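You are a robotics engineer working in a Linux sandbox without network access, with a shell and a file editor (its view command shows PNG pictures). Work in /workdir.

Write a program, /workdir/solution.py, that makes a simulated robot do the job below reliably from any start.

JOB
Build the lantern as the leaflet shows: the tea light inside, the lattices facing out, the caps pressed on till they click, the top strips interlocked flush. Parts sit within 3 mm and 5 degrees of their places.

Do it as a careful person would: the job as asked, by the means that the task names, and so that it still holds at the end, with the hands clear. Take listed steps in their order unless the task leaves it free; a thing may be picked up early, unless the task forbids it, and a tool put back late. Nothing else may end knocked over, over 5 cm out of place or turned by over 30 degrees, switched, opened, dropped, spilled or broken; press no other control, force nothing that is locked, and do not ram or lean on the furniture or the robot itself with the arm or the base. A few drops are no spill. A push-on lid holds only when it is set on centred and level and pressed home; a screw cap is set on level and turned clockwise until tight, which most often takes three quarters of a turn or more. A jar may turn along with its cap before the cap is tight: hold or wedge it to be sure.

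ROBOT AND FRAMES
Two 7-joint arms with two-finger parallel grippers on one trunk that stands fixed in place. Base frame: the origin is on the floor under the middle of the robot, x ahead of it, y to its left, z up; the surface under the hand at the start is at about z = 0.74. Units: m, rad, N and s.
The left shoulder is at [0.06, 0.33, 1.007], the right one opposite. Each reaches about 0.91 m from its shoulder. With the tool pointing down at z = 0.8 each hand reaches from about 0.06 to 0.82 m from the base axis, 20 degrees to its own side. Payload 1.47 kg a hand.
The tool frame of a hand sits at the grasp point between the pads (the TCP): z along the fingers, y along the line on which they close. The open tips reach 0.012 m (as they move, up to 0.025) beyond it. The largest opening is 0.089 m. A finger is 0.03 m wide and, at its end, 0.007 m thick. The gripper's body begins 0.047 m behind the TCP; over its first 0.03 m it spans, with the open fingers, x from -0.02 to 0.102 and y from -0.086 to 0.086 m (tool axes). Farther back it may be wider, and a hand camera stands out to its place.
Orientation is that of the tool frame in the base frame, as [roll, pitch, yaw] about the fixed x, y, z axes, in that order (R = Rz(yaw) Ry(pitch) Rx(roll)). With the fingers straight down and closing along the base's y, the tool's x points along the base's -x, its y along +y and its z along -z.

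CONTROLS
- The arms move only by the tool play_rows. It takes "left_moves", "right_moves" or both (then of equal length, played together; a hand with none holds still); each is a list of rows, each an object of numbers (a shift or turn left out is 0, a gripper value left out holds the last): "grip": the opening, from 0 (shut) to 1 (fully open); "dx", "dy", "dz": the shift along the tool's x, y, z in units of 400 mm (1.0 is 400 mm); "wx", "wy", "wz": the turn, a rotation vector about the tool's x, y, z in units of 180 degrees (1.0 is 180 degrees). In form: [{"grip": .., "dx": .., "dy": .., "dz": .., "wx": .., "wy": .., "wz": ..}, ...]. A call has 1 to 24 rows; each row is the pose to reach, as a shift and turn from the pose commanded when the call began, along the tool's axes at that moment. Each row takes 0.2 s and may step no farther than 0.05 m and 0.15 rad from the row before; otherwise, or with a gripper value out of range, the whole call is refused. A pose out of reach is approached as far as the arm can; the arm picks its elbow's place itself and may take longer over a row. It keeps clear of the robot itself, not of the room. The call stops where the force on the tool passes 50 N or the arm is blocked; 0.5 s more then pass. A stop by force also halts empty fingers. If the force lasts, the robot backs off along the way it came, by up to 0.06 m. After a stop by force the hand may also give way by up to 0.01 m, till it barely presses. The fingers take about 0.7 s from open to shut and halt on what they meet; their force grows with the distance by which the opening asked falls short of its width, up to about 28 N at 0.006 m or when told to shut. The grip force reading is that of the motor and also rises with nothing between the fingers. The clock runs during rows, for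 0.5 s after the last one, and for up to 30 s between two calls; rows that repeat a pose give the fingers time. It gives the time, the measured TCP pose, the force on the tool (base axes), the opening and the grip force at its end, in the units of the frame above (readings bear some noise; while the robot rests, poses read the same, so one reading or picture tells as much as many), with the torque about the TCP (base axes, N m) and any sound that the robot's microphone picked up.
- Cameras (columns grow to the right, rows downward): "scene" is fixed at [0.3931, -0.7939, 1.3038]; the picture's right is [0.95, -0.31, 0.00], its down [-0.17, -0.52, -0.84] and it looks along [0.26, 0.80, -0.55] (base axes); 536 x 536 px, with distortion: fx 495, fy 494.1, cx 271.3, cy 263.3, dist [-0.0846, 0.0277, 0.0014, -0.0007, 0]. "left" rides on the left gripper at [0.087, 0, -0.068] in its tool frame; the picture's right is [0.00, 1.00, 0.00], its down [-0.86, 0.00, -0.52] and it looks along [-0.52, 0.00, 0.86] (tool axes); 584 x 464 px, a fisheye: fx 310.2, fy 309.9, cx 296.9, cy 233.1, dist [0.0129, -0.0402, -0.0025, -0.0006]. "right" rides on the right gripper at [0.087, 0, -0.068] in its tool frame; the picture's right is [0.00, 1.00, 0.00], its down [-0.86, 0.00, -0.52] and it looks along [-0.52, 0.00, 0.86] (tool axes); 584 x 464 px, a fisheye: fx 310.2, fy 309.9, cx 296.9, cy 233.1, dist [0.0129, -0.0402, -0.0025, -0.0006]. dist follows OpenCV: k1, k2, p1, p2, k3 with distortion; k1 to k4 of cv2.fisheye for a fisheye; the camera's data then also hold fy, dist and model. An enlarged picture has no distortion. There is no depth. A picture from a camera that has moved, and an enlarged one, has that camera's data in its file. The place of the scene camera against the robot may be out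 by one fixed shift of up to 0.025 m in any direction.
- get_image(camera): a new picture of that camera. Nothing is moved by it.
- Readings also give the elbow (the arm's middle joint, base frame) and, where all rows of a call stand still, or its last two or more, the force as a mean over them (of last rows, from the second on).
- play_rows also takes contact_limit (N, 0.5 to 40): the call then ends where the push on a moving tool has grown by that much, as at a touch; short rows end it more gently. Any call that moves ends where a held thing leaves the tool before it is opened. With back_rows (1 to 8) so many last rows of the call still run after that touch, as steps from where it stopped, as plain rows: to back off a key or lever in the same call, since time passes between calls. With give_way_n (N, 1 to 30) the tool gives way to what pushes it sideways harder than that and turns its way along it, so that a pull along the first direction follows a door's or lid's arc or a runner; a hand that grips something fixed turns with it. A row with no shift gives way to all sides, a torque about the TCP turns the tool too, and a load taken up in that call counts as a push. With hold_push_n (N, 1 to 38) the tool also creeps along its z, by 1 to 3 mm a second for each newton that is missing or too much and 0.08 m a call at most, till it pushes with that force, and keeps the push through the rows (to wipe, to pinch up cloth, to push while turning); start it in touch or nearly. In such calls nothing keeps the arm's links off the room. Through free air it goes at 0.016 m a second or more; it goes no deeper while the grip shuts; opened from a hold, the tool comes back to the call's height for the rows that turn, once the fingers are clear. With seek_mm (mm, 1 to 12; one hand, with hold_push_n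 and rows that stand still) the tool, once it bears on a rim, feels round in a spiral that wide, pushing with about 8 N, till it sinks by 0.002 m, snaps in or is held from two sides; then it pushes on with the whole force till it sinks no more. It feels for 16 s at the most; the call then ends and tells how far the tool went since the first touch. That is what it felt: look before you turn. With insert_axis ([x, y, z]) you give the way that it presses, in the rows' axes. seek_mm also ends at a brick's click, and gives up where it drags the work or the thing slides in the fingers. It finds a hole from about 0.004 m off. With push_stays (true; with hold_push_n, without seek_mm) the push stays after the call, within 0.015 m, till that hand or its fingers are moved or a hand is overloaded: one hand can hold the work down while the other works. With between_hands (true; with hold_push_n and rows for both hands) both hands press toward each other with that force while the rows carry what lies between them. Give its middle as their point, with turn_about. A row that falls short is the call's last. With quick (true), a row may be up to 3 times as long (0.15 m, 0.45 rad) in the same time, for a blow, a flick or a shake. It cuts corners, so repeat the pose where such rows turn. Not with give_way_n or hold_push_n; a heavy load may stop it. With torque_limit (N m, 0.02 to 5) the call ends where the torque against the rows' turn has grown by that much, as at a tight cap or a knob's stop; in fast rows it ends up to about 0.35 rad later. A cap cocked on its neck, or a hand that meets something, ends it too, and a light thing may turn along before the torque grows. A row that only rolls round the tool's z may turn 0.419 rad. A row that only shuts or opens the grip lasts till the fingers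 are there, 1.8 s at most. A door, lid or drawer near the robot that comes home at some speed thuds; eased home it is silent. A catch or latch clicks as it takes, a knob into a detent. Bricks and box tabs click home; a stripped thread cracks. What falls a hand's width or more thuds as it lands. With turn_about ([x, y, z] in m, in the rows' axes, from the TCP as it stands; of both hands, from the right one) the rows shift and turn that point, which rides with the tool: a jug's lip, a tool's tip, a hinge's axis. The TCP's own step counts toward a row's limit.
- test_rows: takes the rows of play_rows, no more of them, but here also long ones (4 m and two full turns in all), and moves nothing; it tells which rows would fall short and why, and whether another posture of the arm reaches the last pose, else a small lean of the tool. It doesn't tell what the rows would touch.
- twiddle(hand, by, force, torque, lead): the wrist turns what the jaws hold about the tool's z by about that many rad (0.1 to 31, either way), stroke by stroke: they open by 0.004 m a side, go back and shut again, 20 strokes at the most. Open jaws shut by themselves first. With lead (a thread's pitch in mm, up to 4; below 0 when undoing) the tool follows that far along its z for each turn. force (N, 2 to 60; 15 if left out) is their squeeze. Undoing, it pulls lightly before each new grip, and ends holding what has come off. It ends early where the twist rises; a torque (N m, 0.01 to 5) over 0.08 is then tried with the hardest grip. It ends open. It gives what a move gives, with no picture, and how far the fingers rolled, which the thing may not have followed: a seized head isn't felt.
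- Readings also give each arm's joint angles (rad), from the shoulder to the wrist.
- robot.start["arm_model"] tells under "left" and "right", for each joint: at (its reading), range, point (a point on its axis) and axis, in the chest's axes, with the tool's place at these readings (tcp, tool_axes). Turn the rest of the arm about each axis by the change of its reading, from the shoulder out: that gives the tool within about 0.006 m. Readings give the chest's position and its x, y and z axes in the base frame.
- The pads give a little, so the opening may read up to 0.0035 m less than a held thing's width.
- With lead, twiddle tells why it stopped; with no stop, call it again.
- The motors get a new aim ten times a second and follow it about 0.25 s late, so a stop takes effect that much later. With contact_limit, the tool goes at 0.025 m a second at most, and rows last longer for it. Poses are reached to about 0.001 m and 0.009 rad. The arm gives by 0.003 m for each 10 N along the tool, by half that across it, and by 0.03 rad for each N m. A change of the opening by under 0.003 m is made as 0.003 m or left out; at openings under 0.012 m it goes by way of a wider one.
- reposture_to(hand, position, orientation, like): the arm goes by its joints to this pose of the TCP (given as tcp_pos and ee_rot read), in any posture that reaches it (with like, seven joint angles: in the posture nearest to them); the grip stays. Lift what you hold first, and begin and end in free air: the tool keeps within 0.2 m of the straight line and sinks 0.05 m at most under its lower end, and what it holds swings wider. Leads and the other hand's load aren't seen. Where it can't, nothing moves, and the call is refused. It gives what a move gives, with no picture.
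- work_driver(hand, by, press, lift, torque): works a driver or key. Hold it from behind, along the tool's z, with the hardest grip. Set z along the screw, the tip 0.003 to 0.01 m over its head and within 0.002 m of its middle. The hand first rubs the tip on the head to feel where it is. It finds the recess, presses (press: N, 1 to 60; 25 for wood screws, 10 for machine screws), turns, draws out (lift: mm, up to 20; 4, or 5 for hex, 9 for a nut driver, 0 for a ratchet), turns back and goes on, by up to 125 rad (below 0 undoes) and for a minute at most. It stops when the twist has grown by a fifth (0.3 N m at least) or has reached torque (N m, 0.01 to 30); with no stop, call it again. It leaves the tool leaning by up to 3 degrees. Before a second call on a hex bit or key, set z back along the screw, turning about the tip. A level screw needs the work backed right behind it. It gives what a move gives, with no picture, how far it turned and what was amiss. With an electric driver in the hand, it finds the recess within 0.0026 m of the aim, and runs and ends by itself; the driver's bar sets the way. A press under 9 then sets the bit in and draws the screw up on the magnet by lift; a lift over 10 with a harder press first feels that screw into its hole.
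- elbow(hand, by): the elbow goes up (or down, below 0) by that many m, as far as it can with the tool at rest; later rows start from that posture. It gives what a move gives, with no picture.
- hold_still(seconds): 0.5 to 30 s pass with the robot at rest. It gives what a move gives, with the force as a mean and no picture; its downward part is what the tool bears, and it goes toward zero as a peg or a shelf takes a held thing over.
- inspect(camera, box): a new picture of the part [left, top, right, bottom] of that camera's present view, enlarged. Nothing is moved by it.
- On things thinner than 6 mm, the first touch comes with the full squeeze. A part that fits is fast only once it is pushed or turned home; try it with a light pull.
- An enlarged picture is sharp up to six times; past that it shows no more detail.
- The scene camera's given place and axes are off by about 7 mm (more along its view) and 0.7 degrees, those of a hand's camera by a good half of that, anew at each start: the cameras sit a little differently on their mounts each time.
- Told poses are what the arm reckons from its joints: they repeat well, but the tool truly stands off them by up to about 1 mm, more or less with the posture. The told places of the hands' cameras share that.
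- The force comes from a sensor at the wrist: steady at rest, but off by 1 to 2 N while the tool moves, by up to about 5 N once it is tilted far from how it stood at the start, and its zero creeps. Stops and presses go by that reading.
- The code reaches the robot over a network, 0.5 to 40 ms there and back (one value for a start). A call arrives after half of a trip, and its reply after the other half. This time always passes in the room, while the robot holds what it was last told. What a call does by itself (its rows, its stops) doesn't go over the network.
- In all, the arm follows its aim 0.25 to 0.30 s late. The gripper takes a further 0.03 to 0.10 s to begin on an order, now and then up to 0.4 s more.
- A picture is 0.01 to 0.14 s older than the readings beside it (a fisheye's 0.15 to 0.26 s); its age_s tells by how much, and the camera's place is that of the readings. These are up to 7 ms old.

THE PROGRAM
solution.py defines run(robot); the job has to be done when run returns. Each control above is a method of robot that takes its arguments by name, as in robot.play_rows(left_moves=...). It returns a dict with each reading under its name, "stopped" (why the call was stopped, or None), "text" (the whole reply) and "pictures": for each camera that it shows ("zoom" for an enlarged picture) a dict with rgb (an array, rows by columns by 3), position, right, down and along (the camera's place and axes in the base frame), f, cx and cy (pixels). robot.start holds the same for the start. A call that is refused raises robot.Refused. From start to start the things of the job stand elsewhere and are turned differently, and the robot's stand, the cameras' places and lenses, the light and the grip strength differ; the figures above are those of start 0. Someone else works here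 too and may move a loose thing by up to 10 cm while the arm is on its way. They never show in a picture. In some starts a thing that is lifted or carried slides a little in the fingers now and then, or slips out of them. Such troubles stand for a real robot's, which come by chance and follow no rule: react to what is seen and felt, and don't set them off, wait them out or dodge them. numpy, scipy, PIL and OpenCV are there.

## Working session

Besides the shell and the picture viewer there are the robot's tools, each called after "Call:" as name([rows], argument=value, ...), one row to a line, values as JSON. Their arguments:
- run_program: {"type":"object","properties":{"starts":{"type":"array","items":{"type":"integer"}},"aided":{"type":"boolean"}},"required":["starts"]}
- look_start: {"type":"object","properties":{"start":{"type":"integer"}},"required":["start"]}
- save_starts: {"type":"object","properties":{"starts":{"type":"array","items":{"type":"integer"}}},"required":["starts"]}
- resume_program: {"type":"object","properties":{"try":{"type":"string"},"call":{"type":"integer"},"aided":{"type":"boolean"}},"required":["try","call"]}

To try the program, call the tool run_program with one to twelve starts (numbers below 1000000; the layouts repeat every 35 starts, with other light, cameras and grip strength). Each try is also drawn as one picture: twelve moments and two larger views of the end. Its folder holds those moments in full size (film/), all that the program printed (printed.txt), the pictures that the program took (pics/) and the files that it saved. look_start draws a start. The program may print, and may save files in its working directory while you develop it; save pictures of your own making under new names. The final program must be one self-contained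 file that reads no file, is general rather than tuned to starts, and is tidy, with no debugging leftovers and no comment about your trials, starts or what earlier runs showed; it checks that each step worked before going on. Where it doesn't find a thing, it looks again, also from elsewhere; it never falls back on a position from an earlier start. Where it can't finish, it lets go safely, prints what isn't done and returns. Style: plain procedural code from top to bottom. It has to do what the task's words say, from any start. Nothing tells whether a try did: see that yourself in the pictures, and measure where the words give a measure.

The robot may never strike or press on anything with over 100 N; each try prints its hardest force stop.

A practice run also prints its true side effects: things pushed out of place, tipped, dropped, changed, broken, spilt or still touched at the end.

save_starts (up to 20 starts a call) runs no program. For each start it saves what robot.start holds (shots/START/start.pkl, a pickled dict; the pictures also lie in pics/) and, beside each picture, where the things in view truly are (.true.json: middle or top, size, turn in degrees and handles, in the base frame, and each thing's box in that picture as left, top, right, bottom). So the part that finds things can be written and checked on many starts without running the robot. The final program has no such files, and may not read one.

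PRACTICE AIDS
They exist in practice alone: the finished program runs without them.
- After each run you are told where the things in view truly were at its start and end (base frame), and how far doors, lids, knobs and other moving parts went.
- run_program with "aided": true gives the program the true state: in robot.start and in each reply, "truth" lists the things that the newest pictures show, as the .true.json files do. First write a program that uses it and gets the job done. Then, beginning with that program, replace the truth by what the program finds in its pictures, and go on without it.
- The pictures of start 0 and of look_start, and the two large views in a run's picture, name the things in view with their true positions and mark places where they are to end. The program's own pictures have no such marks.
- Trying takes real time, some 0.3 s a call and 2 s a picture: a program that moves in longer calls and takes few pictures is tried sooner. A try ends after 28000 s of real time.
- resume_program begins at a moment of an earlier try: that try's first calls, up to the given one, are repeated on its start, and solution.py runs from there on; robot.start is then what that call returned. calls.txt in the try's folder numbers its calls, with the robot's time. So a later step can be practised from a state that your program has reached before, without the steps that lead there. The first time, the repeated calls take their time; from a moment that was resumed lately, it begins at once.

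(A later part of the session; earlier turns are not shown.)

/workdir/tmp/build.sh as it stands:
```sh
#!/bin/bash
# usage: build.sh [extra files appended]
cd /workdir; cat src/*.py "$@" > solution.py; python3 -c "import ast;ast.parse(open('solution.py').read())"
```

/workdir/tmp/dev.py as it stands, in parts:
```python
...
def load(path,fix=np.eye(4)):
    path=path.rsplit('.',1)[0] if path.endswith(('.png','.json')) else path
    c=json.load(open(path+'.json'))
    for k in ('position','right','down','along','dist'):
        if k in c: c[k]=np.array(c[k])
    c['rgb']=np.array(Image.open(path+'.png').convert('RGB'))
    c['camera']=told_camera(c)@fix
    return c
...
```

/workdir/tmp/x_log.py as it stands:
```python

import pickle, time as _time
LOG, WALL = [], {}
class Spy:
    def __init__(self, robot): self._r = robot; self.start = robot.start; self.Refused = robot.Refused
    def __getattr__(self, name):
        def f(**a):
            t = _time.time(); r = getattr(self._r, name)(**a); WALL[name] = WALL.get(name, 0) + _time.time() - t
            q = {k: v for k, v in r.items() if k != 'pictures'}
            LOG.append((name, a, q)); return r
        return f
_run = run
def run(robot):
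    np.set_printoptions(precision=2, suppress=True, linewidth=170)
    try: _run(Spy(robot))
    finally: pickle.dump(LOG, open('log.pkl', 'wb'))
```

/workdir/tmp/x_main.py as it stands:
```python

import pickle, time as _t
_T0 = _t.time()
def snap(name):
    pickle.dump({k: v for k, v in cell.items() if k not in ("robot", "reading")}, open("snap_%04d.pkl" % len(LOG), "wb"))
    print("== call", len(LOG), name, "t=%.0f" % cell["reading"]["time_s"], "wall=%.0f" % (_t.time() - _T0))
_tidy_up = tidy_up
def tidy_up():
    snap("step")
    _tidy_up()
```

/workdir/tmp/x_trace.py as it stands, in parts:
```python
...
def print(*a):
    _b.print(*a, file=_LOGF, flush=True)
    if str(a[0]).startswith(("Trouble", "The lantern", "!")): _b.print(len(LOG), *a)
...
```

View /workdir/runs/042_start287/film.png

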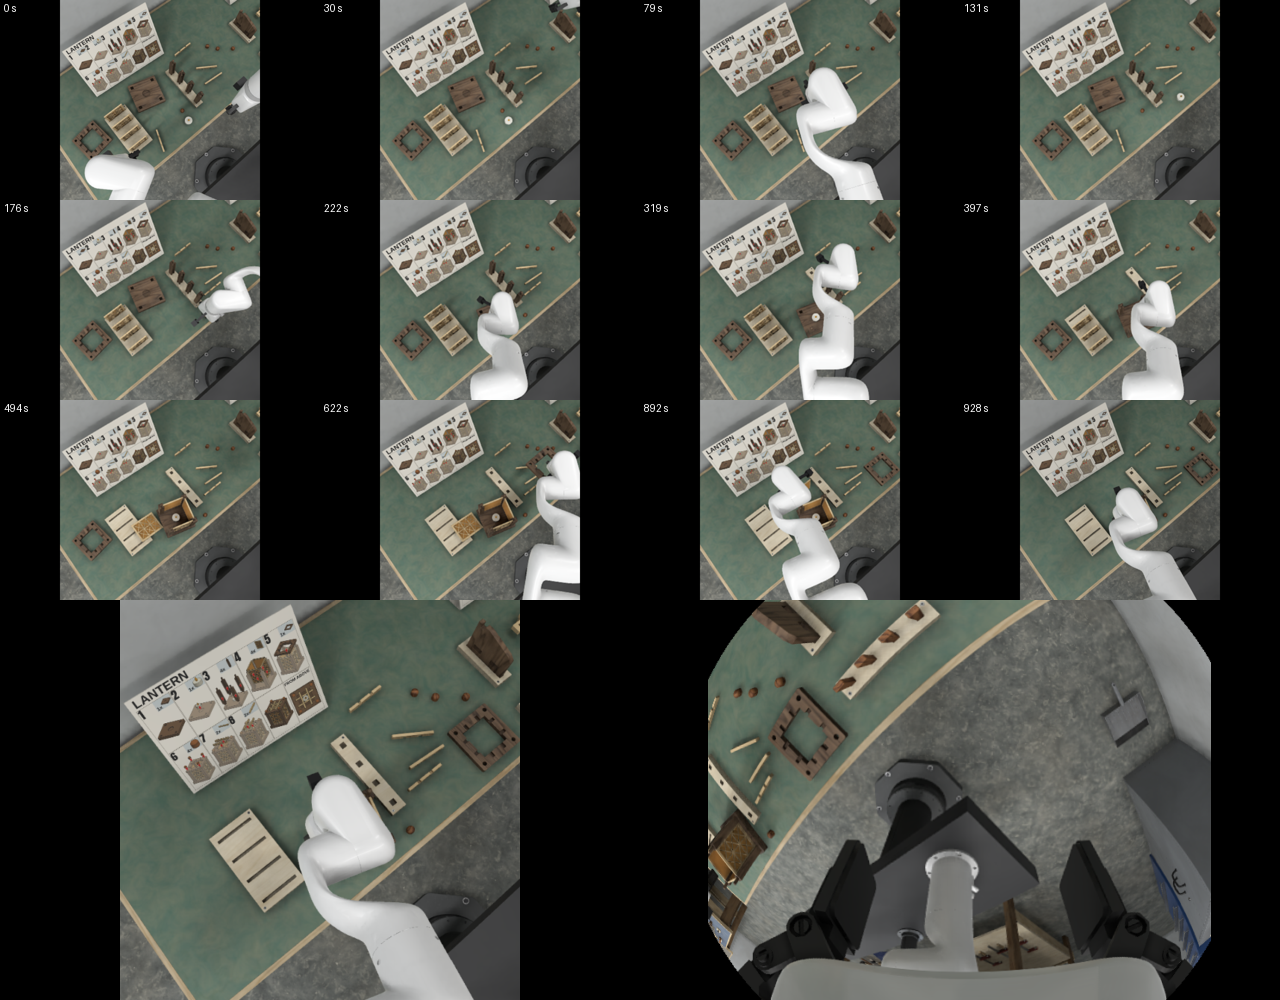

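```bash
cd /workdir && cat tmp/x_drop.py
```

```text
# dev only: let go of chosen parts in mid carry
import zlib as _z
_play = play
DROPS = {}
def _drop_plan(robot):
    seed = _z.crc32(robot.start["pictures"]["scene"]["rgb"].tobytes())
    r = np.random.default_rng(seed); DROPS["r"] = r
    for kind in DROP_SETS[seed % len(DROP_SETS)]: DROPS[kind] = int(r.integers({"light": 1, "frame": 1, "lower strip": 2, "upper strip": 2}.get(kind, 4)))
_insert = insert
def insert(hand, seat):
    kind = cell["held"][hand]["kind"]
    if DROPS.get(kind) == len([p for p in seated() if p["kind"] == kind]):
        DROPS["armed"] = True; del DROPS[kind]
    _insert(hand, seat)
def play(hand, poses, width=None, **options):
    if DROPS.pop("armed", False) if hand in cell["held"] else False:
        r = DROPS["r"]; part = cell["held"][hand]
        n = min(len(poses), int(r.integers(3, 7)) if r.random() < 0.7 else int(r.integers(3, max(4, len(poses) - 4))))
        stopped = _play(hand, poses[:n])
        if stopped: return stopped
        _play(hand, poses[n:n + 3] or [poses[-1]], part["thickness"] + 0.02); _play(hand, [cell["command"][hand]] * 3, 0)
        print("! dropped", part["kind"], n, len(poses), tool(hand)[:3, 3])
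        return None
    return _play(hand, poses, width, **options)
_run_d = run
def run(robot):
    _drop_plan(robot); _run_d(robot)
DROP_SETS = [["light", "cap", "upper strip"], ["post", "cap", "lower strip"], ["frame", "cap", "lower strip", "upper strip"], ["post", "panel"]]
```

```bash
cd /workdir && rm -rf tmp/src_v9 && cp -r src tmp/src_v9 && bash tmp/build.sh tmp/x_main.py tmp/x_drop.py tmp/x_trace.py tmp/x_log.py
```

```text
(no output)
```

Call:
run_program(starts=[317,318,319,320,322,326,328,329,330,331,332,335])

```text
start 317: the program ran to its end; ended at 1057 s after 478 calls; force stops 0; side effects: none; picture: runs/043_start317/film.png
truly, at the start (base frame, m): 
truly, at the end (base frame, m): 
46 ! dropped light 5 10 [0.46 0.18 0.82]
46 Trouble: the light is not in the fingers
377 ! dropped cap 10 24 [0.61 0.1  0.94]
377 Trouble: the cap is not in the fingers
477 Trouble: the fingers get no hold of the cap
477 Trouble: the fingers get no hold of the cap
477 Trouble: the fingers get no hold of the cap
477 Trouble: the fingers get no hold of the cap
477 Trouble: the fingers get no hold of the cap
477 The lantern is not finished: gave up on fit next

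start 318: the program ran to its end; ended at 2029 s after 862 calls; force stops 0; side effects: none; picture: runs/043_start318/film.png
truly, at the start (base frame, m): 
truly, at the end (base frame, m): lantern base middle [0.548, 0.04, 0.751], turned 93.0 degrees; battery tea light middle [0.548, 0.04, 0.776], turned -135.0 degrees; grooved post middle [0.6, 0.098, 0.83], turned -177.0 degrees; lattice panel middle [0.603, 0.043, 0.824], turned 93.0 degrees; notched strip middle [0.569, 0.041, 0.901], turned 93.0 degrees; grooved post middle [0.496, -0.018, 0.83], turned 3.0 degrees; lattice panel middle [0.551, -0.015, 0.824], turned 3.0 degrees; notched strip middle [0.527, 0.039, 0.901], turned 93.0 degrees; grooved post middle [0.606, -0.012, 0.83], turned 92.0 degrees; lattice panel middle [0.546, 0.096, 0.824], turned -177.0 degrees; notched strip middle [0.547, 0.061, 0.901], turned 3.0 degrees; grooved post middle [0.49, 0.093, 0.83], turned -87.0 degrees; lattice panel middle [0.493, 0.038, 0.824], turned -87.0 degrees; notched strip middle [0.55, 0.019, 0.901], turned -177.0 degrees; lantern top frame middle [0.548, 0.04, 0.894], turned 93.0 degrees; cherry cap middle [0.606, -0.012, 0.911], turned -136.0 degrees
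119 Trouble: the post is not in the fingers
181 Trouble: the post is not in the fingers
279 Trouble: the post is not in the fingers
440 ! dropped frame 5 37 [0.48 0.37 0.84]
440 Trouble: the frame is not in the fingers
530 ! dropped cap 6 26 [ 0.55 -0.19  0.91]
530 Trouble: the cap is not in the fingers
674 ! dropped lower strip 12 36 [ 0.49 -0.13  0.92]
674 Trouble: the lower strip is not in the fingers
796 ! dropped upper strip 5 21 [ 0.54 -0.13  0.93]
796 Trouble: the upper strip is not in the fingers
861 The lantern is built.

start 319: the program ran to its end; ended at 1639 s after 744 calls; force stops 0; side effects: none; picture: runs/043_start319/film.png
truly, at the start (base frame, m): 
truly, at the end (base frame, m): lantern base middle [0.516, 0.115, 0.751], turned 69.0 degrees; battery tea light middle [0.516, 0.115, 0.776], turned 132.0 degrees; grooved post middle [0.547, 0.044, 0.83], turned 69.0 degrees; lattice panel middle [0.536, 0.167, 0.824], turned 159.0 degrees; notched strip middle [0.524, 0.135, 0.901], turned 158.0 degrees; grooved post middle [0.445, 0.084, 0.83], turned -21.0 degrees; lattice panel middle [0.567, 0.095, 0.824], turned 69.0 degrees; notched strip middle [0.509, 0.096, 0.901], turned -22.0 degrees; grooved post middle [0.587, 0.147, 0.83], turned 158.0 degrees; lattice panel middle [0.465, 0.135, 0.824], turned -111.0 degrees; notched strip middle [0.497, 0.123, 0.901], turned 69.0 degrees; grooved post middle [0.485, 0.186, 0.83], turned -111.0 degrees; lattice panel middle [0.497, 0.064, 0.824], turned -21.0 degrees; notched strip middle [0.536, 0.107, 0.901], turned -111.0 degrees; lantern top frame middle [0.516, 0.115, 0.894], turned 159.0 degrees; cherry cap middle [0.485, 0.186, 0.911], turned 50.0 degrees
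60 Trouble: the base did not come along
248 ! dropped frame 3 21 [0.69 0.36 0.88]
248 Trouble: the frame is not in the fingers
335 ! dropped cap 3 19 [ 0.55 -0.21  0.86]
335 Trouble: the cap is not in the fingers
493 ! dropped lower strip 7 22 [ 0.46 -0.    0.99]
493 Trouble: the lower strip is not in the fingers
622 ! dropped upper strip 9 17 [0.55 0.08 0.99]
622 Trouble: the upper strip is not in the fingers
742 The lantern is built.

start 320: the program ran to its end; ended at 1691 s after 746 calls; force stops 0; side effects: none; picture: runs/043_start320/film.png
truly, at the start (base frame, m): 
truly, at the end (base frame, m): lantern base middle [0.553, 0.068, 0.751], turned -105.0 degrees; battery tea light middle [0.553, 0.068, 0.776], turned 106.0 degrees; grooved post middle [0.62, 0.107, 0.83], turned 165.0 degrees; lattice panel middle [0.606, 0.053, 0.824], turned 75.0 degrees; notched strip middle [0.533, 0.073, 0.901], turned 75.0 degrees; grooved post middle [0.592, 0.0, 0.83], turned 75.0 degrees; lattice panel middle [0.567, 0.12, 0.824], turned 165.0 degrees; notched strip middle [0.574, 0.062, 0.901], turned 75.0 degrees; grooved post middle [0.486, 0.029, 0.83], turned -15.0 degrees; lattice panel middle [0.539, 0.014, 0.824], turned -15.0 degrees; notched strip middle [0.559, 0.088, 0.901], turned 165.0 degrees; grooved post middle [0.514, 0.135, 0.83], turned -105.0 degrees; lattice panel middle [0.5, 0.082, 0.824], turned -105.0 degrees; notched strip middle [0.548, 0.047, 0.901], turned -15.0 degrees; lantern top frame middle [0.553, 0.068, 0.894], turned 165.0 degrees; cherry cap middle [0.592, 0.0, 0.911], turned -117.0 degrees
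70 ! dropped light 4 18 [ 0.58 -0.13  0.97]
70 Trouble: the light is not in the fingers
354 ! dropped cap 3 19 [ 0.7  -0.08  0.9 ]
354 Trouble: the cap is not in the fingers
599 ! dropped upper strip 5 23 [ 0.65 -0.15  0.9 ]
599 Trouble: the upper strip is not in the fingers
745 The lantern is built.

start 322: the program ran to its end; ended at 980 s after 376 calls; force stops 0; side effects: lamp light on the floor; picture: runs/043_start322/film.png
truly, at the start (base frame, m): 
truly, at the end (base frame, m): 
98 ! dropped light 11 23 [0.52 0.06 0.97]
98 Trouble: the light is not in the fingers
161 Trouble: the light is not to be found
232 Trouble: the light is not to be found
302 Trouble: the light is not to be found
375 Trouble: the light is not to be found
375 The lantern is not finished: gave up on fit next

start 326: the program ran to its end; ended at 1492 s after 683 calls; force stops 0; side effects: none; picture: runs/043_start326/film.png
truly, at the start (base frame, m): 
truly, at the end (base frame, m): lantern base middle [0.468, 0.158, 0.751], turned 98.0 degrees; battery tea light middle [0.467, 0.158, 0.776], turned 28.0 degrees; grooved post middle [0.515, 0.22, 0.83], turned -172.0 degrees; lattice panel middle [0.522, 0.165, 0.824], turned 98.0 degrees; notched strip middle [0.489, 0.161, 0.901], turned -82.0 degrees; grooved post middle [0.421, 0.096, 0.83], turned 8.0 degrees; lattice panel middle [0.46, 0.213, 0.824], turned -172.0 degrees; notched strip middle [0.448, 0.155, 0.901], turned 98.0 degrees; grooved post middle [0.53, 0.111, 0.83], turned 97.0 degrees; lattice panel middle [0.475, 0.104, 0.824], turned 8.0 degrees; notched strip middle [0.466, 0.179, 0.901], turned 8.0 degrees; grooved post middle [0.406,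 0.205, 0.83], turned -82.0 degrees; lattice panel middle [0.413, 0.15, 0.824], turned -82.0 degrees; notched strip middle [0.471, 0.138, 0.901], turned 8.0 degrees; lantern top frame middle [0.468, 0.158, 0.894], turned 98.0 degrees; cherry cap middle [0.421, 0.096, 0.911], turned 163.0 degrees
48 ! dropped light 6 10 [0.47 0.16 0.81]
48 Trouble: the light is not in the fingers
319 ! dropped cap 5 23 [ 0.64 -0.02  0.88]
319 Trouble: the cap is not in the fingers
527 ! dropped upper strip 5 18 [0.48 0.02 0.94]
527 Trouble: the upper strip is not in the fingers
682 The lantern is built.

start 328: the program ran to its end; ended at 1701 s after 770 calls; force stops 0; side effects: none; picture: runs/043_start328/film.png
truly, at the start (base frame, m): 
truly, at the end (base frame, m): lantern base middle [0.508, 0.127, 0.751], turned -50.0 degrees; battery tea light middle [0.508, 0.127, 0.776], turned 111.0 degrees; grooved post middle [0.515, 0.204, 0.83], turned -140.0 degrees; lattice panel middle [0.55, 0.162, 0.824], turned 130.0 degrees; notched strip middle [0.525, 0.14, 0.901], turned -50.0 degrees; grooved post middle [0.501, 0.049, 0.83], turned 41.0 degrees; lattice panel middle [0.473, 0.169, 0.824], turned -140.0 degrees; notched strip middle [0.492, 0.113, 0.901], turned 130.0 degrees; grooved post middle [0.586, 0.12, 0.83], turned 129.0 degrees; lattice panel middle [0.543, 0.084, 0.824], turned 40.0 degrees; notched strip middle [0.495, 0.143, 0.901], turned -140.0 degrees; grooved post middle [0.431, 0.133, 0.83], turned -50.0 degrees; lattice panel middle [0.466, 0.091, 0.824], turned -50.0 degrees; notched strip middle [0.522, 0.111, 0.901], turned -140.0 degrees; lantern top frame middle [0.508, 0.127, 0.894], turned 40.0 degrees; cherry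 cap middle [0.431, 0.133, 0.911], turned 45.0 degrees
237 ! dropped frame 5 21 [0.58 0.33 0.91]
237 Trouble: the frame is not in the fingers
304 ! dropped cap 5 30 [ 0.72 -0.04  0.88]
304 Trouble: the cap is not in the fingers
501 ! dropped lower strip 11 19 [0.5  0.08 0.98]
501 Trouble: the lower strip is not in the fingers
625 ! dropped upper strip 4 28 [ 0.65 -0.09  0.87]
625 Trouble: the upper strip is not in the fingers
769 The lantern is built.

start 329: the program ran to its end; ended at 1444 s after 654 calls; force stops 0; side effects: none; picture: runs/043_start329/film.png
truly, at the start (base frame, m): 
truly, at the end (base frame, m): lantern base middle [0.543, 0.116, 0.751], turned -84.0 degrees; battery tea light middle [0.543, 0.116, 0.776], turned -112.0 degrees; grooved post middle [0.604, 0.066, 0.83], turned 95.0 degrees; lattice panel middle [0.598, 0.121, 0.824], turned 96.0 degrees; notched strip middle [0.523, 0.113, 0.901], turned 96.0 degrees; grooved post middle [0.592, 0.176, 0.83], turned -174.0 degrees; lattice panel middle [0.549, 0.061, 0.824], turned 6.0 degrees; notched strip middle [0.565, 0.118, 0.901], turned 96.0 degrees; grooved post middle [0.494, 0.055, 0.83], turned 5.0 degrees; lattice panel middle [0.489, 0.11, 0.824], turned -84.0 degrees; notched strip middle [0.546, 0.095, 0.901], turned -174.0 degrees; grooved post middle [0.483, 0.165, 0.83], turned -84.0 degrees; lattice panel middle [0.538, 0.171, 0.824], turned -174.0 degrees; notched strip middle [0.542, 0.136, 0.901], turned 6.0 degrees; lantern top frame middle [0.544, 0.116, 0.894], turned 6.0 degrees; cherry cap middle [0.494, 0.055, 0.911], turned 171.0 degrees
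113 ! dropped post 3 10 [0.58 0.04 0.92]
113 Trouble: the post is not in the fingers
388 ! dropped cap 4 26 [0.34 0.08 0.97]
388 Trouble: the cap is not in the fingers
520 ! dropped lower strip 5 19 [ 0.49 -0.09  0.92]
520 Trouble: the lower strip is not in the fingers
653 The lantern is built.

start 330: the program ran to its end; ended at 1839 s after 766 calls; force stops 0; side effects: none; picture: runs/043_start330/film.png
truly, at the start (base frame, m): 
truly, at the end (base frame, m): lantern base middle [0.529, 0.082, 0.751], turned 113.0 degrees; battery tea light middle [0.53, 0.082, 0.776], turned -67.0 degrees; grooved post middle [0.558, 0.154, 0.83], turned -157.0 degrees; lattice panel middle [0.552, 0.031, 0.824], turned 23.0 degrees; notched strip middle [0.549, 0.089, 0.901], turned 113.0 degrees; grooved post middle [0.501, 0.009, 0.83], turned 23.0 degrees; lattice panel middle [0.58, 0.103, 0.824], turned 113.0 degrees; notched strip middle [0.51, 0.073, 0.901], turned 113.0 degrees; grooved post middle [0.602, 0.053, 0.83], turned 112.0 degrees; lattice panel middle [0.508, 0.132, 0.824], turned -157.0 degrees; notched strip middle [0.538, 0.062, 0.901], turned -157.0 degrees; grooved post middle [0.457, 0.11, 0.83], turned -67.0 degrees; lattice panel middle [0.479, 0.059, 0.824], turned -67.0 degrees; notched strip middle [0.521, 0.1, 0.901], turned -157.0 degrees; lantern top frame middle [0.53, 0.081, 0.894], turned 113.0 degrees; cherry cap middle [0.457, 0.11, 0.911], turned -130.0 degrees
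106 ! dropped post 6 15 [ 0.48 -0.01  0.92]
106 Trouble: the post is not in the fingers
435 ! dropped cap 6 18 [ 0.47 -0.01  0.97]
435 Trouble: the cap is not in the fingers
531 Trouble: the cap is not where it was
644 ! dropped lower strip 4 21 [ 0.41 -0.1   0.89]
644 Trouble: the lower strip is not in the fingers
765 The lantern is built.

start 331: the program ran to its end; ended at 1575 s after 703 calls; force stops 0; side effects: none; picture: runs/043_start331/film.png
truly, at the start (base frame, m): 
truly, at the end (base frame, m): lantern base middle [0.504, 0.15, 0.751], turned -91.0 degrees; battery tea light middle [0.504, 0.15, 0.776], turned -36.0 degrees; grooved post middle [0.45, 0.205, 0.83], turned -91.0 degrees; lattice panel middle [0.506, 0.205, 0.824], turned 179.0 degrees; notched strip middle [0.504, 0.129, 0.901], turned 179.0 degrees; grooved post middle [0.56, 0.204, 0.83], turned 179.0 degrees; lattice panel middle [0.504, 0.095, 0.824], turned -1.0 degrees; notched strip middle [0.505, 0.171, 0.901], turned -1.0 degrees; grooved post middle [0.448, 0.095, 0.83], turned -1.0 degrees; lattice panel middle [0.449, 0.15, 0.824], turned -91.0 degrees; notched strip middle [0.525, 0.149, 0.901], turned -91.0 degrees; grooved post middle [0.558, 0.094, 0.83], turned 89.0 degrees; lattice panel middle [0.559, 0.149, 0.824], turned 89.0 degrees; notched strip middle [0.484, 0.15, 0.901], turned -91.0 degrees; lantern top frame middle [0.504, 0.15, 0.894], turned -1.0 degrees; cherry cap middle [0.56, 0.204, 0.911], turned 120.0 degrees
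129 ! dropped post 6 26 [0.58 0.07 1.07]
129 Trouble: the post is not in the fingers
357 Trouble: the cap is not where it was
426 ! dropped cap 4 15 [0.63 0.17 0.92]
426 Trouble: the cap is not in the fingers
578 ! dropped lower strip 4 17 [0.5  0.01 0.95]
578 Trouble: the lower strip is not in the fingers
702 The lantern is built.

start 332: the program ran to its end; ended at 1666 s after 753 calls; force stops 0; side effects: none; picture: runs/043_start332/film.png
truly, at the start (base frame, m): 
truly, at the end (base frame, m): lantern base middle [0.462, 0.183, 0.751], turned 67.0 degrees; battery tea light middle [0.462, 0.182, 0.776], turned -176.0 degrees; grooved post middle [0.432, 0.255, 0.83], turned -113.0 degrees; lattice panel middle [0.483, 0.233, 0.824], turned 157.0 degrees; notched strip middle [0.453, 0.164, 0.901], turned 157.0 degrees; grooved post middle [0.39, 0.153, 0.83], turned -23.0 degrees; lattice panel middle [0.441, 0.132, 0.824], turned -23.0 degrees; notched strip middle [0.47, 0.202, 0.901], turned -23.0 degrees; grooved post middle [0.491, 0.111, 0.83], turned 68.0 degrees; lattice panel middle [0.513, 0.161, 0.824], turned 67.0 degrees; notched strip middle [0.442, 0.191, 0.901], turned -113.0 degrees; grooved post middle [0.534, 0.212, 0.83], turned 159.0 degrees; lattice panel middle [0.411, 0.204, 0.824], turned -113.0 degrees; notched strip middle [0.481, 0.175, 0.901], turned -113.0 degrees; lantern top frame middle [0.462, 0.183, 0.894], turned 67.0 degrees; cherry cap middle [0.39, 0.153, 0.912], turned 76.0 degrees
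253 ! dropped frame 6 21 [0.52 0.37 0.93]
253 Trouble: the frame is not in the fingers
357 ! dropped cap 4 30 [0.46 0.02 0.89]
357 Trouble: the cap is not in the fingers
510 ! dropped lower strip 6 23 [ 0.53 -0.12  0.91]
510 Trouble: the lower strip is not in the fingers
607 ! dropped upper strip 19 30 [0.48 0.15 0.99]
607 Trouble: the upper strip is not in the fingers
751 The lantern is built.

start 335: the program ran to its end; ended at 1993 s after 882 calls; force stops 0; side effects: none; picture: runs/043_start335/film.png
truly, at the start (base frame, m): 
truly, at the end (base frame, m): lantern base middle [0.5, 0.158, 0.751], turned -21.0 degrees; battery tea light middle [0.5, 0.158, 0.776], turned 26.0 degrees; grooved post middle [0.429, 0.126, 0.83], turned -21.0 degrees; lattice panel middle [0.52, 0.209, 0.824], turned 159.0 degrees; notched strip middle [0.493, 0.138, 0.901], turned 159.0 degrees; grooved post middle [0.468, 0.229, 0.83], turned -111.0 degrees; lattice panel middle [0.48, 0.106, 0.824], turned -21.0 degrees; notched strip middle [0.508, 0.177, 0.901], turned -21.0 degrees; grooved post middle [0.571, 0.189, 0.83], turned 159.0 degrees; lattice panel middle [0.551, 0.138, 0.824], turned 69.0 degrees; notched strip middle [0.481, 0.166, 0.901], turned -111.0 degrees; grooved post middle [0.531, 0.087, 0.83], turned 69.0 degrees; lattice panel middle [0.448, 0.178, 0.824], turned -111.0 degrees; notched strip middle [0.52, 0.15, 0.901], turned -111.0 degrees; lantern top frame middle [0.5, 0.158, 0.894], turned -111.0 degrees; cherry cap middle [0.468, 0.229, 0.911], turned -165.0 degrees
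39 Trouble: the cap is not where it was
119 ! dropped light 8 14 [0.5  0.16 0.84]
119 Trouble: the light is not in the fingers
365 ! dropped cap 3 20 [ 0.61 -0.18  0.86]
365 Trouble: the cap is not in the fingers
616 ! dropped upper strip 3 34 [0.43 0.01 0.93]
616 Trouble: the upper strip is not in the fingers
674 Trouble: the upper strip is not in the fingers
752 Trouble: the upper strip is not in the fingers
881 The lantern is built.
```

```bash
cd /workdir && cp tmp/final_036.py solution.py; grep -E "^(==|drag|found|aside|regrip|Trouble|!)" runs/043_start317/trace.txt | cut -c1-150 | tail -24; grep -iE "click|press|cap " runs/043_start332/trace.txt | grep -v "#" | cut -c1-150 | tail -20; grep -n "def press_cap" -A42 src/j_work.py
```

```text
== call 195 step t=491 wall=718
== call 212 step t=518 wall=754
== call 263 step t=582 wall=840
== call 285 step t=618 wall=889
== call 303 step t=651 wall=932
== call 329 step t=692 wall=999
== call 354 step t=734 wall=1065
== call 368 step t=759 wall=1097
! dropped cap 10 24 [0.61 0.1  0.94]
Trouble: the cap is not in the fingers
== call 377 step t=776 wall=1114
found cap 1.05 [0.5107, 0.0937, 0.7496] [ 1. -0. -0.] False
== call 443 step t=954 wall=1315
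== call 461 step t=991 wall=1372
== call 477 step t=1023 wall=1417
Trouble: the fingers get no hold of the cap
== call 477 step t=1023 wall=1434
Trouble: the fingers get no hold of the cap
== call 477 step t=1023 wall=1445
Trouble: the fingers get no hold of the cap
== call 477 step t=1023 wall=1461
Trouble: the fingers get no hold of the cap
== call 477 step t=1023 wall=1478
Trouble: the fingers get no hold of the cap
cap left 3
! dropped cap 4 30 [0.46 0.02 0.89]
Trouble: the cap is not in the fingers
found cap 1.03 [0.4647, -0.035, 0.7494] [ 1. -0. -0.] False
aside cap left 0.46 [ 0.47 -0.03] [ 0.46 -0.07] [0. 0. 1.]
found cap 1.05 [0.4621, -0.0743, 0.7492] [-0.  0.  1.] False
cap left 3
cap right 1
  press -0.8 6.1 None
  press -1.0 12.1 None
  press -1.9 15.4 snap
  press -0.8 6.5 None
  press -0.7 12.3 None
  press -1.9 15.8 snap
  press -0.5 6.7 None
  press -0.4 11.9 None
  press -0.6 18.5 None
  press -0.9 7.2 None
  press -1.1 12.9 None
  press -2.0 16.4 snap
401:def press_cap(cap):
402-    """Press a cap down on its pin with the finger tips until it clicks."""
403-    crown = cap["seat"] @ pose(UP * 0.019)
404-    hand, T = poke_pose([(the_base()["pose"] @ crown)[:3, 3]], [0.0, 0.1, 0.2], [cap])
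405-    travel(hand, shifted(T, UP * 0.025), 0)
406-    expected = the_base()["pose"] @ crown
407-    picture = look(hand, corners(placed(cap["pose"], [box(-40, 40, -40, 40, 0, 20)])))
408-    seen = locate_place(picture, "cap", crown)
409-    nudge(hand, pose(T[:3, 3] + seen[:3, 3] - expected[:3, 3] + UP * 0.012 - picture["tool"][:3, 3]))
410-    floor, snaps = tool(hand)[2, 3] - 0.012, cell["snaps"]
411-    for push in [0.017] + [0.0035] * 12:
412-        feel(hand, -UP * push, 18)
413-        force = cell["reading"][hand + "_contact_force"][2]
414-        print("  press", round((tool(hand)[2, 3] - floor) * 1000, 1), force, cell["reading"].get("heard"))
415-        cap["clicked"] |= cell["snaps"] > snaps
416-        if force > (15 if cap["clicked"] else 41):
417-            break
418-    nudge(hand, pose(UP * (floor + 0.025 - cell["command"][hand][2, 3])))
419-    if not cap["clicked"]:
420-        raise Trouble("a cap did not click")
421-
422-
423-def in_the_way(start, site):
424-    """The small parts that lie in the base's path or too near its new site."""
425-    path = [shifted(start, f * (site - start)[:3, 3]) for f in np.linspace(0, 1, 9)]
426-    return [part for part in cell["parts"] if part["kind"] in SMALL and "seat" not in part and (
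427-        gaps(path, SHAPES["base"]["boxes"], solid(part)).min() < (0.012 if np.any(site != start) else 0)
428-        or part["kind"] != "light" and gaps([site], placed(np.eye(4), SHAPES["base"]["boxes"], 0.02), solid(part))[0] < 0.02)]
429-
430-
431-def choose_site():
432-    """Where the base is best put so that the hands reach all round it; it stays if that is good enough."""
433-    start = the_base()["pose"]
434-    firm = cell["fixtures"] + [B for part in cell["parts"] if part["kind"] not in SMALL + ("base",) for B in solid(part)]
435-    needed = min(0.012, gaps([start], SHAPES["base"]["boxes"], firm)[0] - 0.001)
436-    shifts = np.array([(x, y, 0) for x in range(-32, 11) for y in range(-10, 11)]) * 0.01
437-    sites = shifted(np.broadcast_to(start, (len(shifts), 4, 4)), shifts)
438-    left, right = (np.linalg.norm(sites[:, :2, 3] - cell["shoulder"][hand][:2], axis=1) for hand in HANDS)
439-    length = np.linalg.norm(shifts, axis=1)
440-    costs = 40 * np.maximum(left - 0.565, 0) + np.clip((right - 0.64) / 0.08, 0, 1) + length + 0.25 * (length > 0)
441-    costs += 10 * ~on_table(corners(solid(the_base())) + shifts[:, None], 0.015).all(axis=1) * (length > 0)
442-    best, best_cost = start, np.inf
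443-    for k in np.argsort(costs):
```

View /workdir/runs/043_start317/film.png

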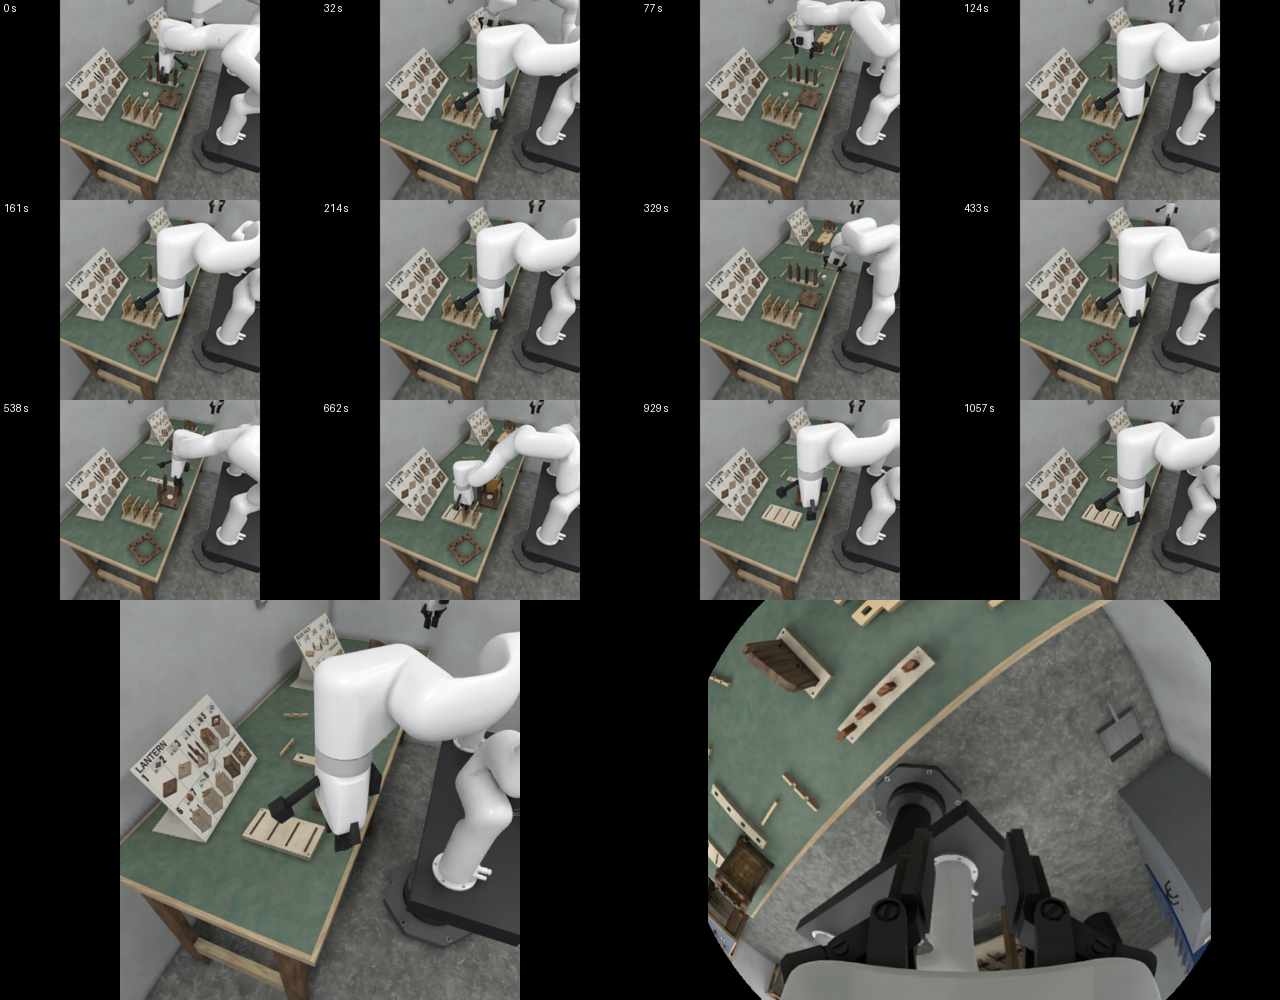

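```bash
cd /workdir && grep -n "snaps\|clicked" src/*.py; python - <<'EOF'
import pickle,numpy as np
L=pickle.load(open('runs/043_start332/log.pkl','rb'))
for n,(name,a,q) in enumerate(L):
    if q.get('heard') and 330<n<520:
        h='left' if 'left_moves' in a or a.get('hand')=='left' else 'right'
        print(n,name,h,{k:v for k,v in a.items() if 'moves' not in k},q['heard'],q[h+'_tcp_pos'],q[h+'_contact_force'])
EOF
sed -n 60,250p src/j_work.py
```

```text
src/d_arm.py:25:    cell["snaps"] += str(reply.get("heard")).count("snap")
src/h_look.py:14:    cell.update(robot=robot, reading=start, table=0.74, parts=[], fixtures=[], held={}, snaps=0, surveys=0, green=(-0.2, -0.1, 4.8),
src/j_work.py:353:    part, snaps = cell["held"][hand], cell["snaps"]
src/j_work.py:359:    part.update(place=name, seat=seat, pose=the_base()["pose"] @ seat, clicked=cell["snaps"] > snaps)
src/j_work.py:410:    floor, snaps = tool(hand)[2, 3] - 0.012, cell["snaps"]
src/j_work.py:415:        cap["clicked"] |= cell["snaps"] > snaps
src/j_work.py:416:        if force > (15 if cap["clicked"] else 41):
src/j_work.py:419:    if not cap["clicked"]:
src/z_run.py:28:            part.update(place=name, seat=seat, pose=the_base()["pose"] @ seat, clicked=False)
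src/z_run.py:103:        print("Caps not pressed home:", 4 - sum(cap.get("clicked", False) for cap in of_kind("cap")))
343 play_rows right {} snap [0.3896, 0.1538, 0.9327] [0.0, 0.0, 0.4]
475 play_rows left {'contact_limit': 18} snap [0.5364, 0.2109, 0.9441] [-1.9, 1.4, 15.4]
482 play_rows left {'contact_limit': 18} snap [0.4945, 0.1086, 0.9441] [-1.7, 2.0, 15.8]
496 play_rows left {'contact_limit': 18} snap [0.4348, 0.2522, 0.9442] [-1.9, 0.5, 16.4]
508 play_rows right {} thud [0.5303, -0.1163, 0.9115] [0.2, 0.2, 0.3]
    trace(picture, lantern_shape(members), screens_for(picture, *members), T, finer, match, mouth)
    return (finer if match > 0.6 else T) @ seat


def locate_held(picture, hand):
    """Find how the part really sits between the fingers; if it has slid or swung there, try all along the pads."""
    part = cell["held"][hand]
    form, screens = SHAPES[part["kind"]], screens_for(picture, part)
    spread = (1.8, 0.8, 1.8, 0.4, 0.4 if part["kind"] == "panel" else 1.0, 0.4)
    pads = picture["tool"] @ pose((0, 0, tip_reach(part["thickness"]) - 0.012))
    guess = picture["tool"] @ part["gripped"]
    T, match = best_fit(picture, form, guess, spread, screens, pads)
    if match < 0.86:
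        slid = [shifted(guess, -UP * slide) for slide in np.arange(0, min(0.036, 0.8 * corners(form["boxes"])[:, 2].max()), 0.005)]
        T, match = better_fit(picture, form, T, match, slid, (2.5, 0.8, 2.5, 0.6, 4, 0.5), screens, pads)
    if match < 0.55:
        part["lost"] = True
        raise Trouble("the %s does not sit in the fingers as it should" % part["kind"])
    part.update(pose=T, grip=inverse(picture["tool"]) @ T)
    if not near(guess, T, 3 * MM, 2 * DEG):
        part["gripped"] = part["grip"]


def locate_part(picture, part, lengthwise=2.5):
    """Fit a loose part; a panel may have come to lean in its slot. Returns its pose as this picture shows it."""
    if not upright(part) and part["kind"] != "panel" or part["pose"][2, 2] < np.cos(8 * DEG):
        T, match = fit_views(part, part["pose"], [picture], True)
        trace(picture, SHAPES[part["kind"]], screens_for(picture, part), part["pose"], T, match, None)
        if match < 0.6:
            part["lost"] = True
            raise Trouble("the %s is not where it was" % part["kind"])
        part["pose"] = settled(part["kind"], T)
        return pose(T[:3, 3], part["pose"][:3, :3])
    form, screens, spin = SHAPES[part["kind"]], screens_for(picture, part), 0.01 if part["kind"] in ROUND else 1.5
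    T, match = best_fit(picture, form, part["pose"], (lengthwise, 2.5, 0.7, 0.2, 0.2, spin), screens)
    resting = levelled(T, part["pose"])
    if match < 0.85 and part["kind"] == "panel":
        leaning = [part["pose"] @ pose(UP * 0.015, turn((lean * DEG, 0, 0))) @ pose(-UP * 0.015) for lean in range(-6, 7, 2)]
        T, match = better_fit(picture, form, T, match, leaning, (1.5, 1, 0.5, 0.7, 0.2, 0.5), screens)
        resting = pose(np.r_[T[:2, 3], resting[2, 3]], T[:3, :3])
    if match < 0.6:
        part["lost"] = True
        raise Trouble("the %s is not where it was" % part["kind"])
    part["pose"] = resting
    return pose(T[:3, 3], resting[:3, :3])


def pick(hand, part, grasp):
    """Look at the part from just above it, grip it and lift it free. Returns False if it has to be planned anew."""
    is_strip = part["kind"].endswith("strip") and upright(part)
    if is_strip:  # Only a view from the side shows its notches, and tells its middle well.
        side = part["pose"][:3, 1] * np.sign(dot(part["pose"][:3, 1], cell["shoulder"][hand] - part["pose"][:3, 3]))
        picture = look(view_from(part["pose"][:3, 3], 0.2, 0.6 * side - UP, [hand]), corners(solid(part)))
        locate_part(picture, part)
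        if tell_notches(part, [picture]):
            return False
    planned = part["pose"]
    travel(hand, backed_off(planned @ grasp["closing"]), grasp["width"])
    picture = look(hand, corners(solid(part)))
    goal = locate_part(picture, part, 0.3 if is_strip else 2.5) @ grasp["closing"]
    if np.linalg.norm(planned[:3, 2] - part["pose"][:3, 2]) * size_of(part["kind"]) > 3 * MM:
        return False
    nudge(hand, backed_off(goal, 0.03) @ inverse(picture["tool"]))
    if feel(hand, 0.03 * goal[:3, 2], 5):
        short = dot(goal[:3, 3] - tool(hand)[:3, 3], goal[:3, 2])
        print("  touched", short * 1000)
        nudge(hand, pose(-goal[:3, 2] * (0.002 if short < 0.004 else BACK_OFF)))
        if short >= 0.004:
            raise Trouble("the fingers met something over the %s" % part["kind"])
    take_up(hand, part, grasp)
    return True


def lift_for(part, grasp):
    """The shift that takes a part free of where it was, once the fingers have shut on it."""
    T = part["pose"] @ grasp["closing"] @ inverse(grasp["pose"])
    trailing = max(cell["table"] - corners(placed(T, SHAPES[part["kind"]]["boxes"]))[:, 2].min(), 0)
    return (T[:3, 2] if T[2, 2] > np.cos(10 * DEG) else UP) * (LIFT.get(part["kind"], 0.01) + trailing)


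def take_up(hand, part, grasp):
    """Shut the fingers on the part and lift it free."""
    lift = lift_for(part, grasp)
    set_opening(hand, 0)
    print("  width", opening(hand), cell["reading"][hand + "_contact_force"], cell["reading"][hand + "_finger_force"])
    part.update(grip=inverse(grasp["pose"]), gripped=inverse(grasp["pose"]), thickness=grasp["thickness"],
                origin=levelled(part["pose"] @ grasp["closing"] @ inverse(grasp["pose"]), part["pose"]))
    cell["held"][hand] = part
    check_hold(hand)
    if feel(hand, lift, 10) or opening(hand) > grasp["thickness"] + 3 * MM:
        let_go(hand)
        part["lost"] = True
        raise Trouble("the %s did not come up as it should" % part["kind"])


def let_go(hand):
    """Open the fingers and draw them back."""
    cell["held"].pop(hand, None)
    set_opening(hand, opening(hand) + 2 * SPARE)
    nudge(hand, pose(-BACK_OFF * tool(hand)[:3, 2]))


# What has to be in the picture round a place, beside the part that is held over it.
VIEW = {"light": box(-60, 60, -60, 60, 0, 6), "post": box(-35, 35, -35, 35, -10, 0), "panel": box(-68, 68, -30, 30, 100, 150),
        "frame": box(-70, 70, -70, 70, 0, 25), "cap": box(-30, 30, -30, 30, 0, 11),
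        "lower strip": box(-72, 72, -30, 30, 0, 8), "upper strip": box(-72, 72, -30, 30, 0, 8)}


def align(hand, seat, rise, tolerance, aside=(0, 0, 0)):
    """Bring the held part over its place by pictures that show both. Returns the height at which the tool seats it."""
    part = cell["held"][hand]
    for _ in range(4):
        picture = look(hand, corners(solid(part) + placed(the_base()["pose"] @ seat, [VIEW[part["kind"]]])))
        target = shifted(locate_place(picture, part["kind"], seat), UP * rise + aside)
        locate_held(picture, hand)
        if part["kind"] in ROUND:
            target = target @ level(0, 0, 0, yaw_of(inverse(target) @ part["pose"]))
        shift = target[:3, 3] - part["pose"][:3, 3]
        crooked = np.linalg.norm(to_vector(inverse(part["pose"]) @ target)[3:]) > (1.5 if part["kind"] in ROUND else 0.6) * DEG
        print("  align", to_vector(inverse(part["pose"]) @ target) * 1000)
        floor = tool(hand)[2, 3] + shift[2] - rise
        sink = UP * min(shift[2] + 0.003, 0)
        there = np.linalg.norm(shift[:2]) < tolerance and not crooked
        nudge(hand, shifted(target @ inverse(part["pose"]) if crooked else pose(shift * ((0.7, 0.7, 1) if there else 1)), -sink))
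        if sink.any() and feel(hand, sink, 3, 0.002) or there:
            break
    return floor


def lower(hand, floor, force):
    """Lower the held part to the height floor, gently at the mouth and at the bottom. Returns how far above it it stops."""
    sink = SINK[cell["held"][hand]["kind"]]
    for end, step in [(sink - 0.008, 0.002), (0.006, 0.005)] * (sink > 0.05) + [(-0.004, 0.002)]:
        way = floor + end - tool(hand)[2, 3]
        if way < 0 and feel(hand, UP * way, force, step):
            break
    return tool(hand)[2, 3] - floor


def insert(hand, seat):
    """Lower the held part into its place; where it lands on a rim, lift it, look again and try a little to one side."""
    part = cell["held"][hand]
    kind = part["kind"]
    travel(hand, shifted(the_base()["pose"] @ seat, UP * approach_height(kind)) @ inverse(part["grip"]))
    ahead, first_grip = unit(np.cross(tool(hand)[:3, 1], UP)), None
    for x, y in ((0, 0), (0, 0), (1.3, 0), (-1.3, 0), (0, 1.2), (0, -1.2), (2.3, 0), (-2.3, 0), (3.5, 0), (-3.5, 0)):
        aside, top = (x * ahead + y * tool(hand)[:3, 1]) * MM, tool(hand)[2, 3]
        if kind == "panel":
            align(hand, seat, approach_height(kind), 0.003, aside)
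            first_grip = part["grip"] if first_grip is None else first_grip
            if np.linalg.norm(to_vector(inverse(first_grip) @ part["grip"])[3:]) > 8 * DEG:
                break
            if feel(hand, UP * (SINK[kind] + HOVER / 2 - approach_height(kind)), 3, 0.002):
                print("  pin touched")
                feel(hand, UP * (top - tool(hand)[2, 3]), 8)
                continue
        floor = align(hand, seat, SINK[kind] + HOVER * (0.5 if kind == "panel" else 0.7), 0.001, aside)
        for force in (3, 6, 10) if kind.endswith("strip") else (3, 6):
            short = lower(hand, floor, force)
            print("  down", force, round(short * 1000, 1), cell["reading"][hand + "_contact_force"])
            if short < {"cap": 0.0045, "panel": 0.005 if force == 3 else 0.03}.get(kind, 0.0025):
                return
            if short > SINK[kind] - 0.0022:
                break
        feel(hand, UP * (top - tool(hand)[2, 3]), 8)
    raise Trouble("the %s does not go into its place" % kind)


def sits(kind, T, place):
    """Whether a part at T sits in that place; a cap may stand higher, as it is yet to be pressed on."""
    if kind in ROUND:
        place = place @ level(0, 0, 0, yaw_of(inverse(place) @ T))
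    return near(place, T, 0.006 if kind == "cap" else 0.0035, 4 * DEG)


def check_seat(hand, part, seat):
    """See, with the hand drawn back, whether the part that was let go sits in its place."""
    part["pose"] = the_base()["pose"] @ seat
    picture = look(hand, corners(solid(part) + placed(part["pose"], [VIEW[part["kind"]]])))
    target = locate_place(picture, part["kind"], seat)
    T, match = best_fit(picture, SHAPES[part["kind"]], target, (0.8, 0.8, 2, 0.6, 0.6, 0.01 if part["kind"] in ROUND else 0.6),
                        screens_for(picture, part))
    print("  seat", round(match, 2), to_vector(inverse(target) @ T) / ([MM] * 3 + [DEG] * 3))
    part["pose"] = T
    if match < 0.55:
        part["lost"] = True
    if match < 0.55 or not sits(part["kind"], T, target):
        raise Trouble("the %s does not sit in its place" % part["kind"])


def lantern_room(T):
```

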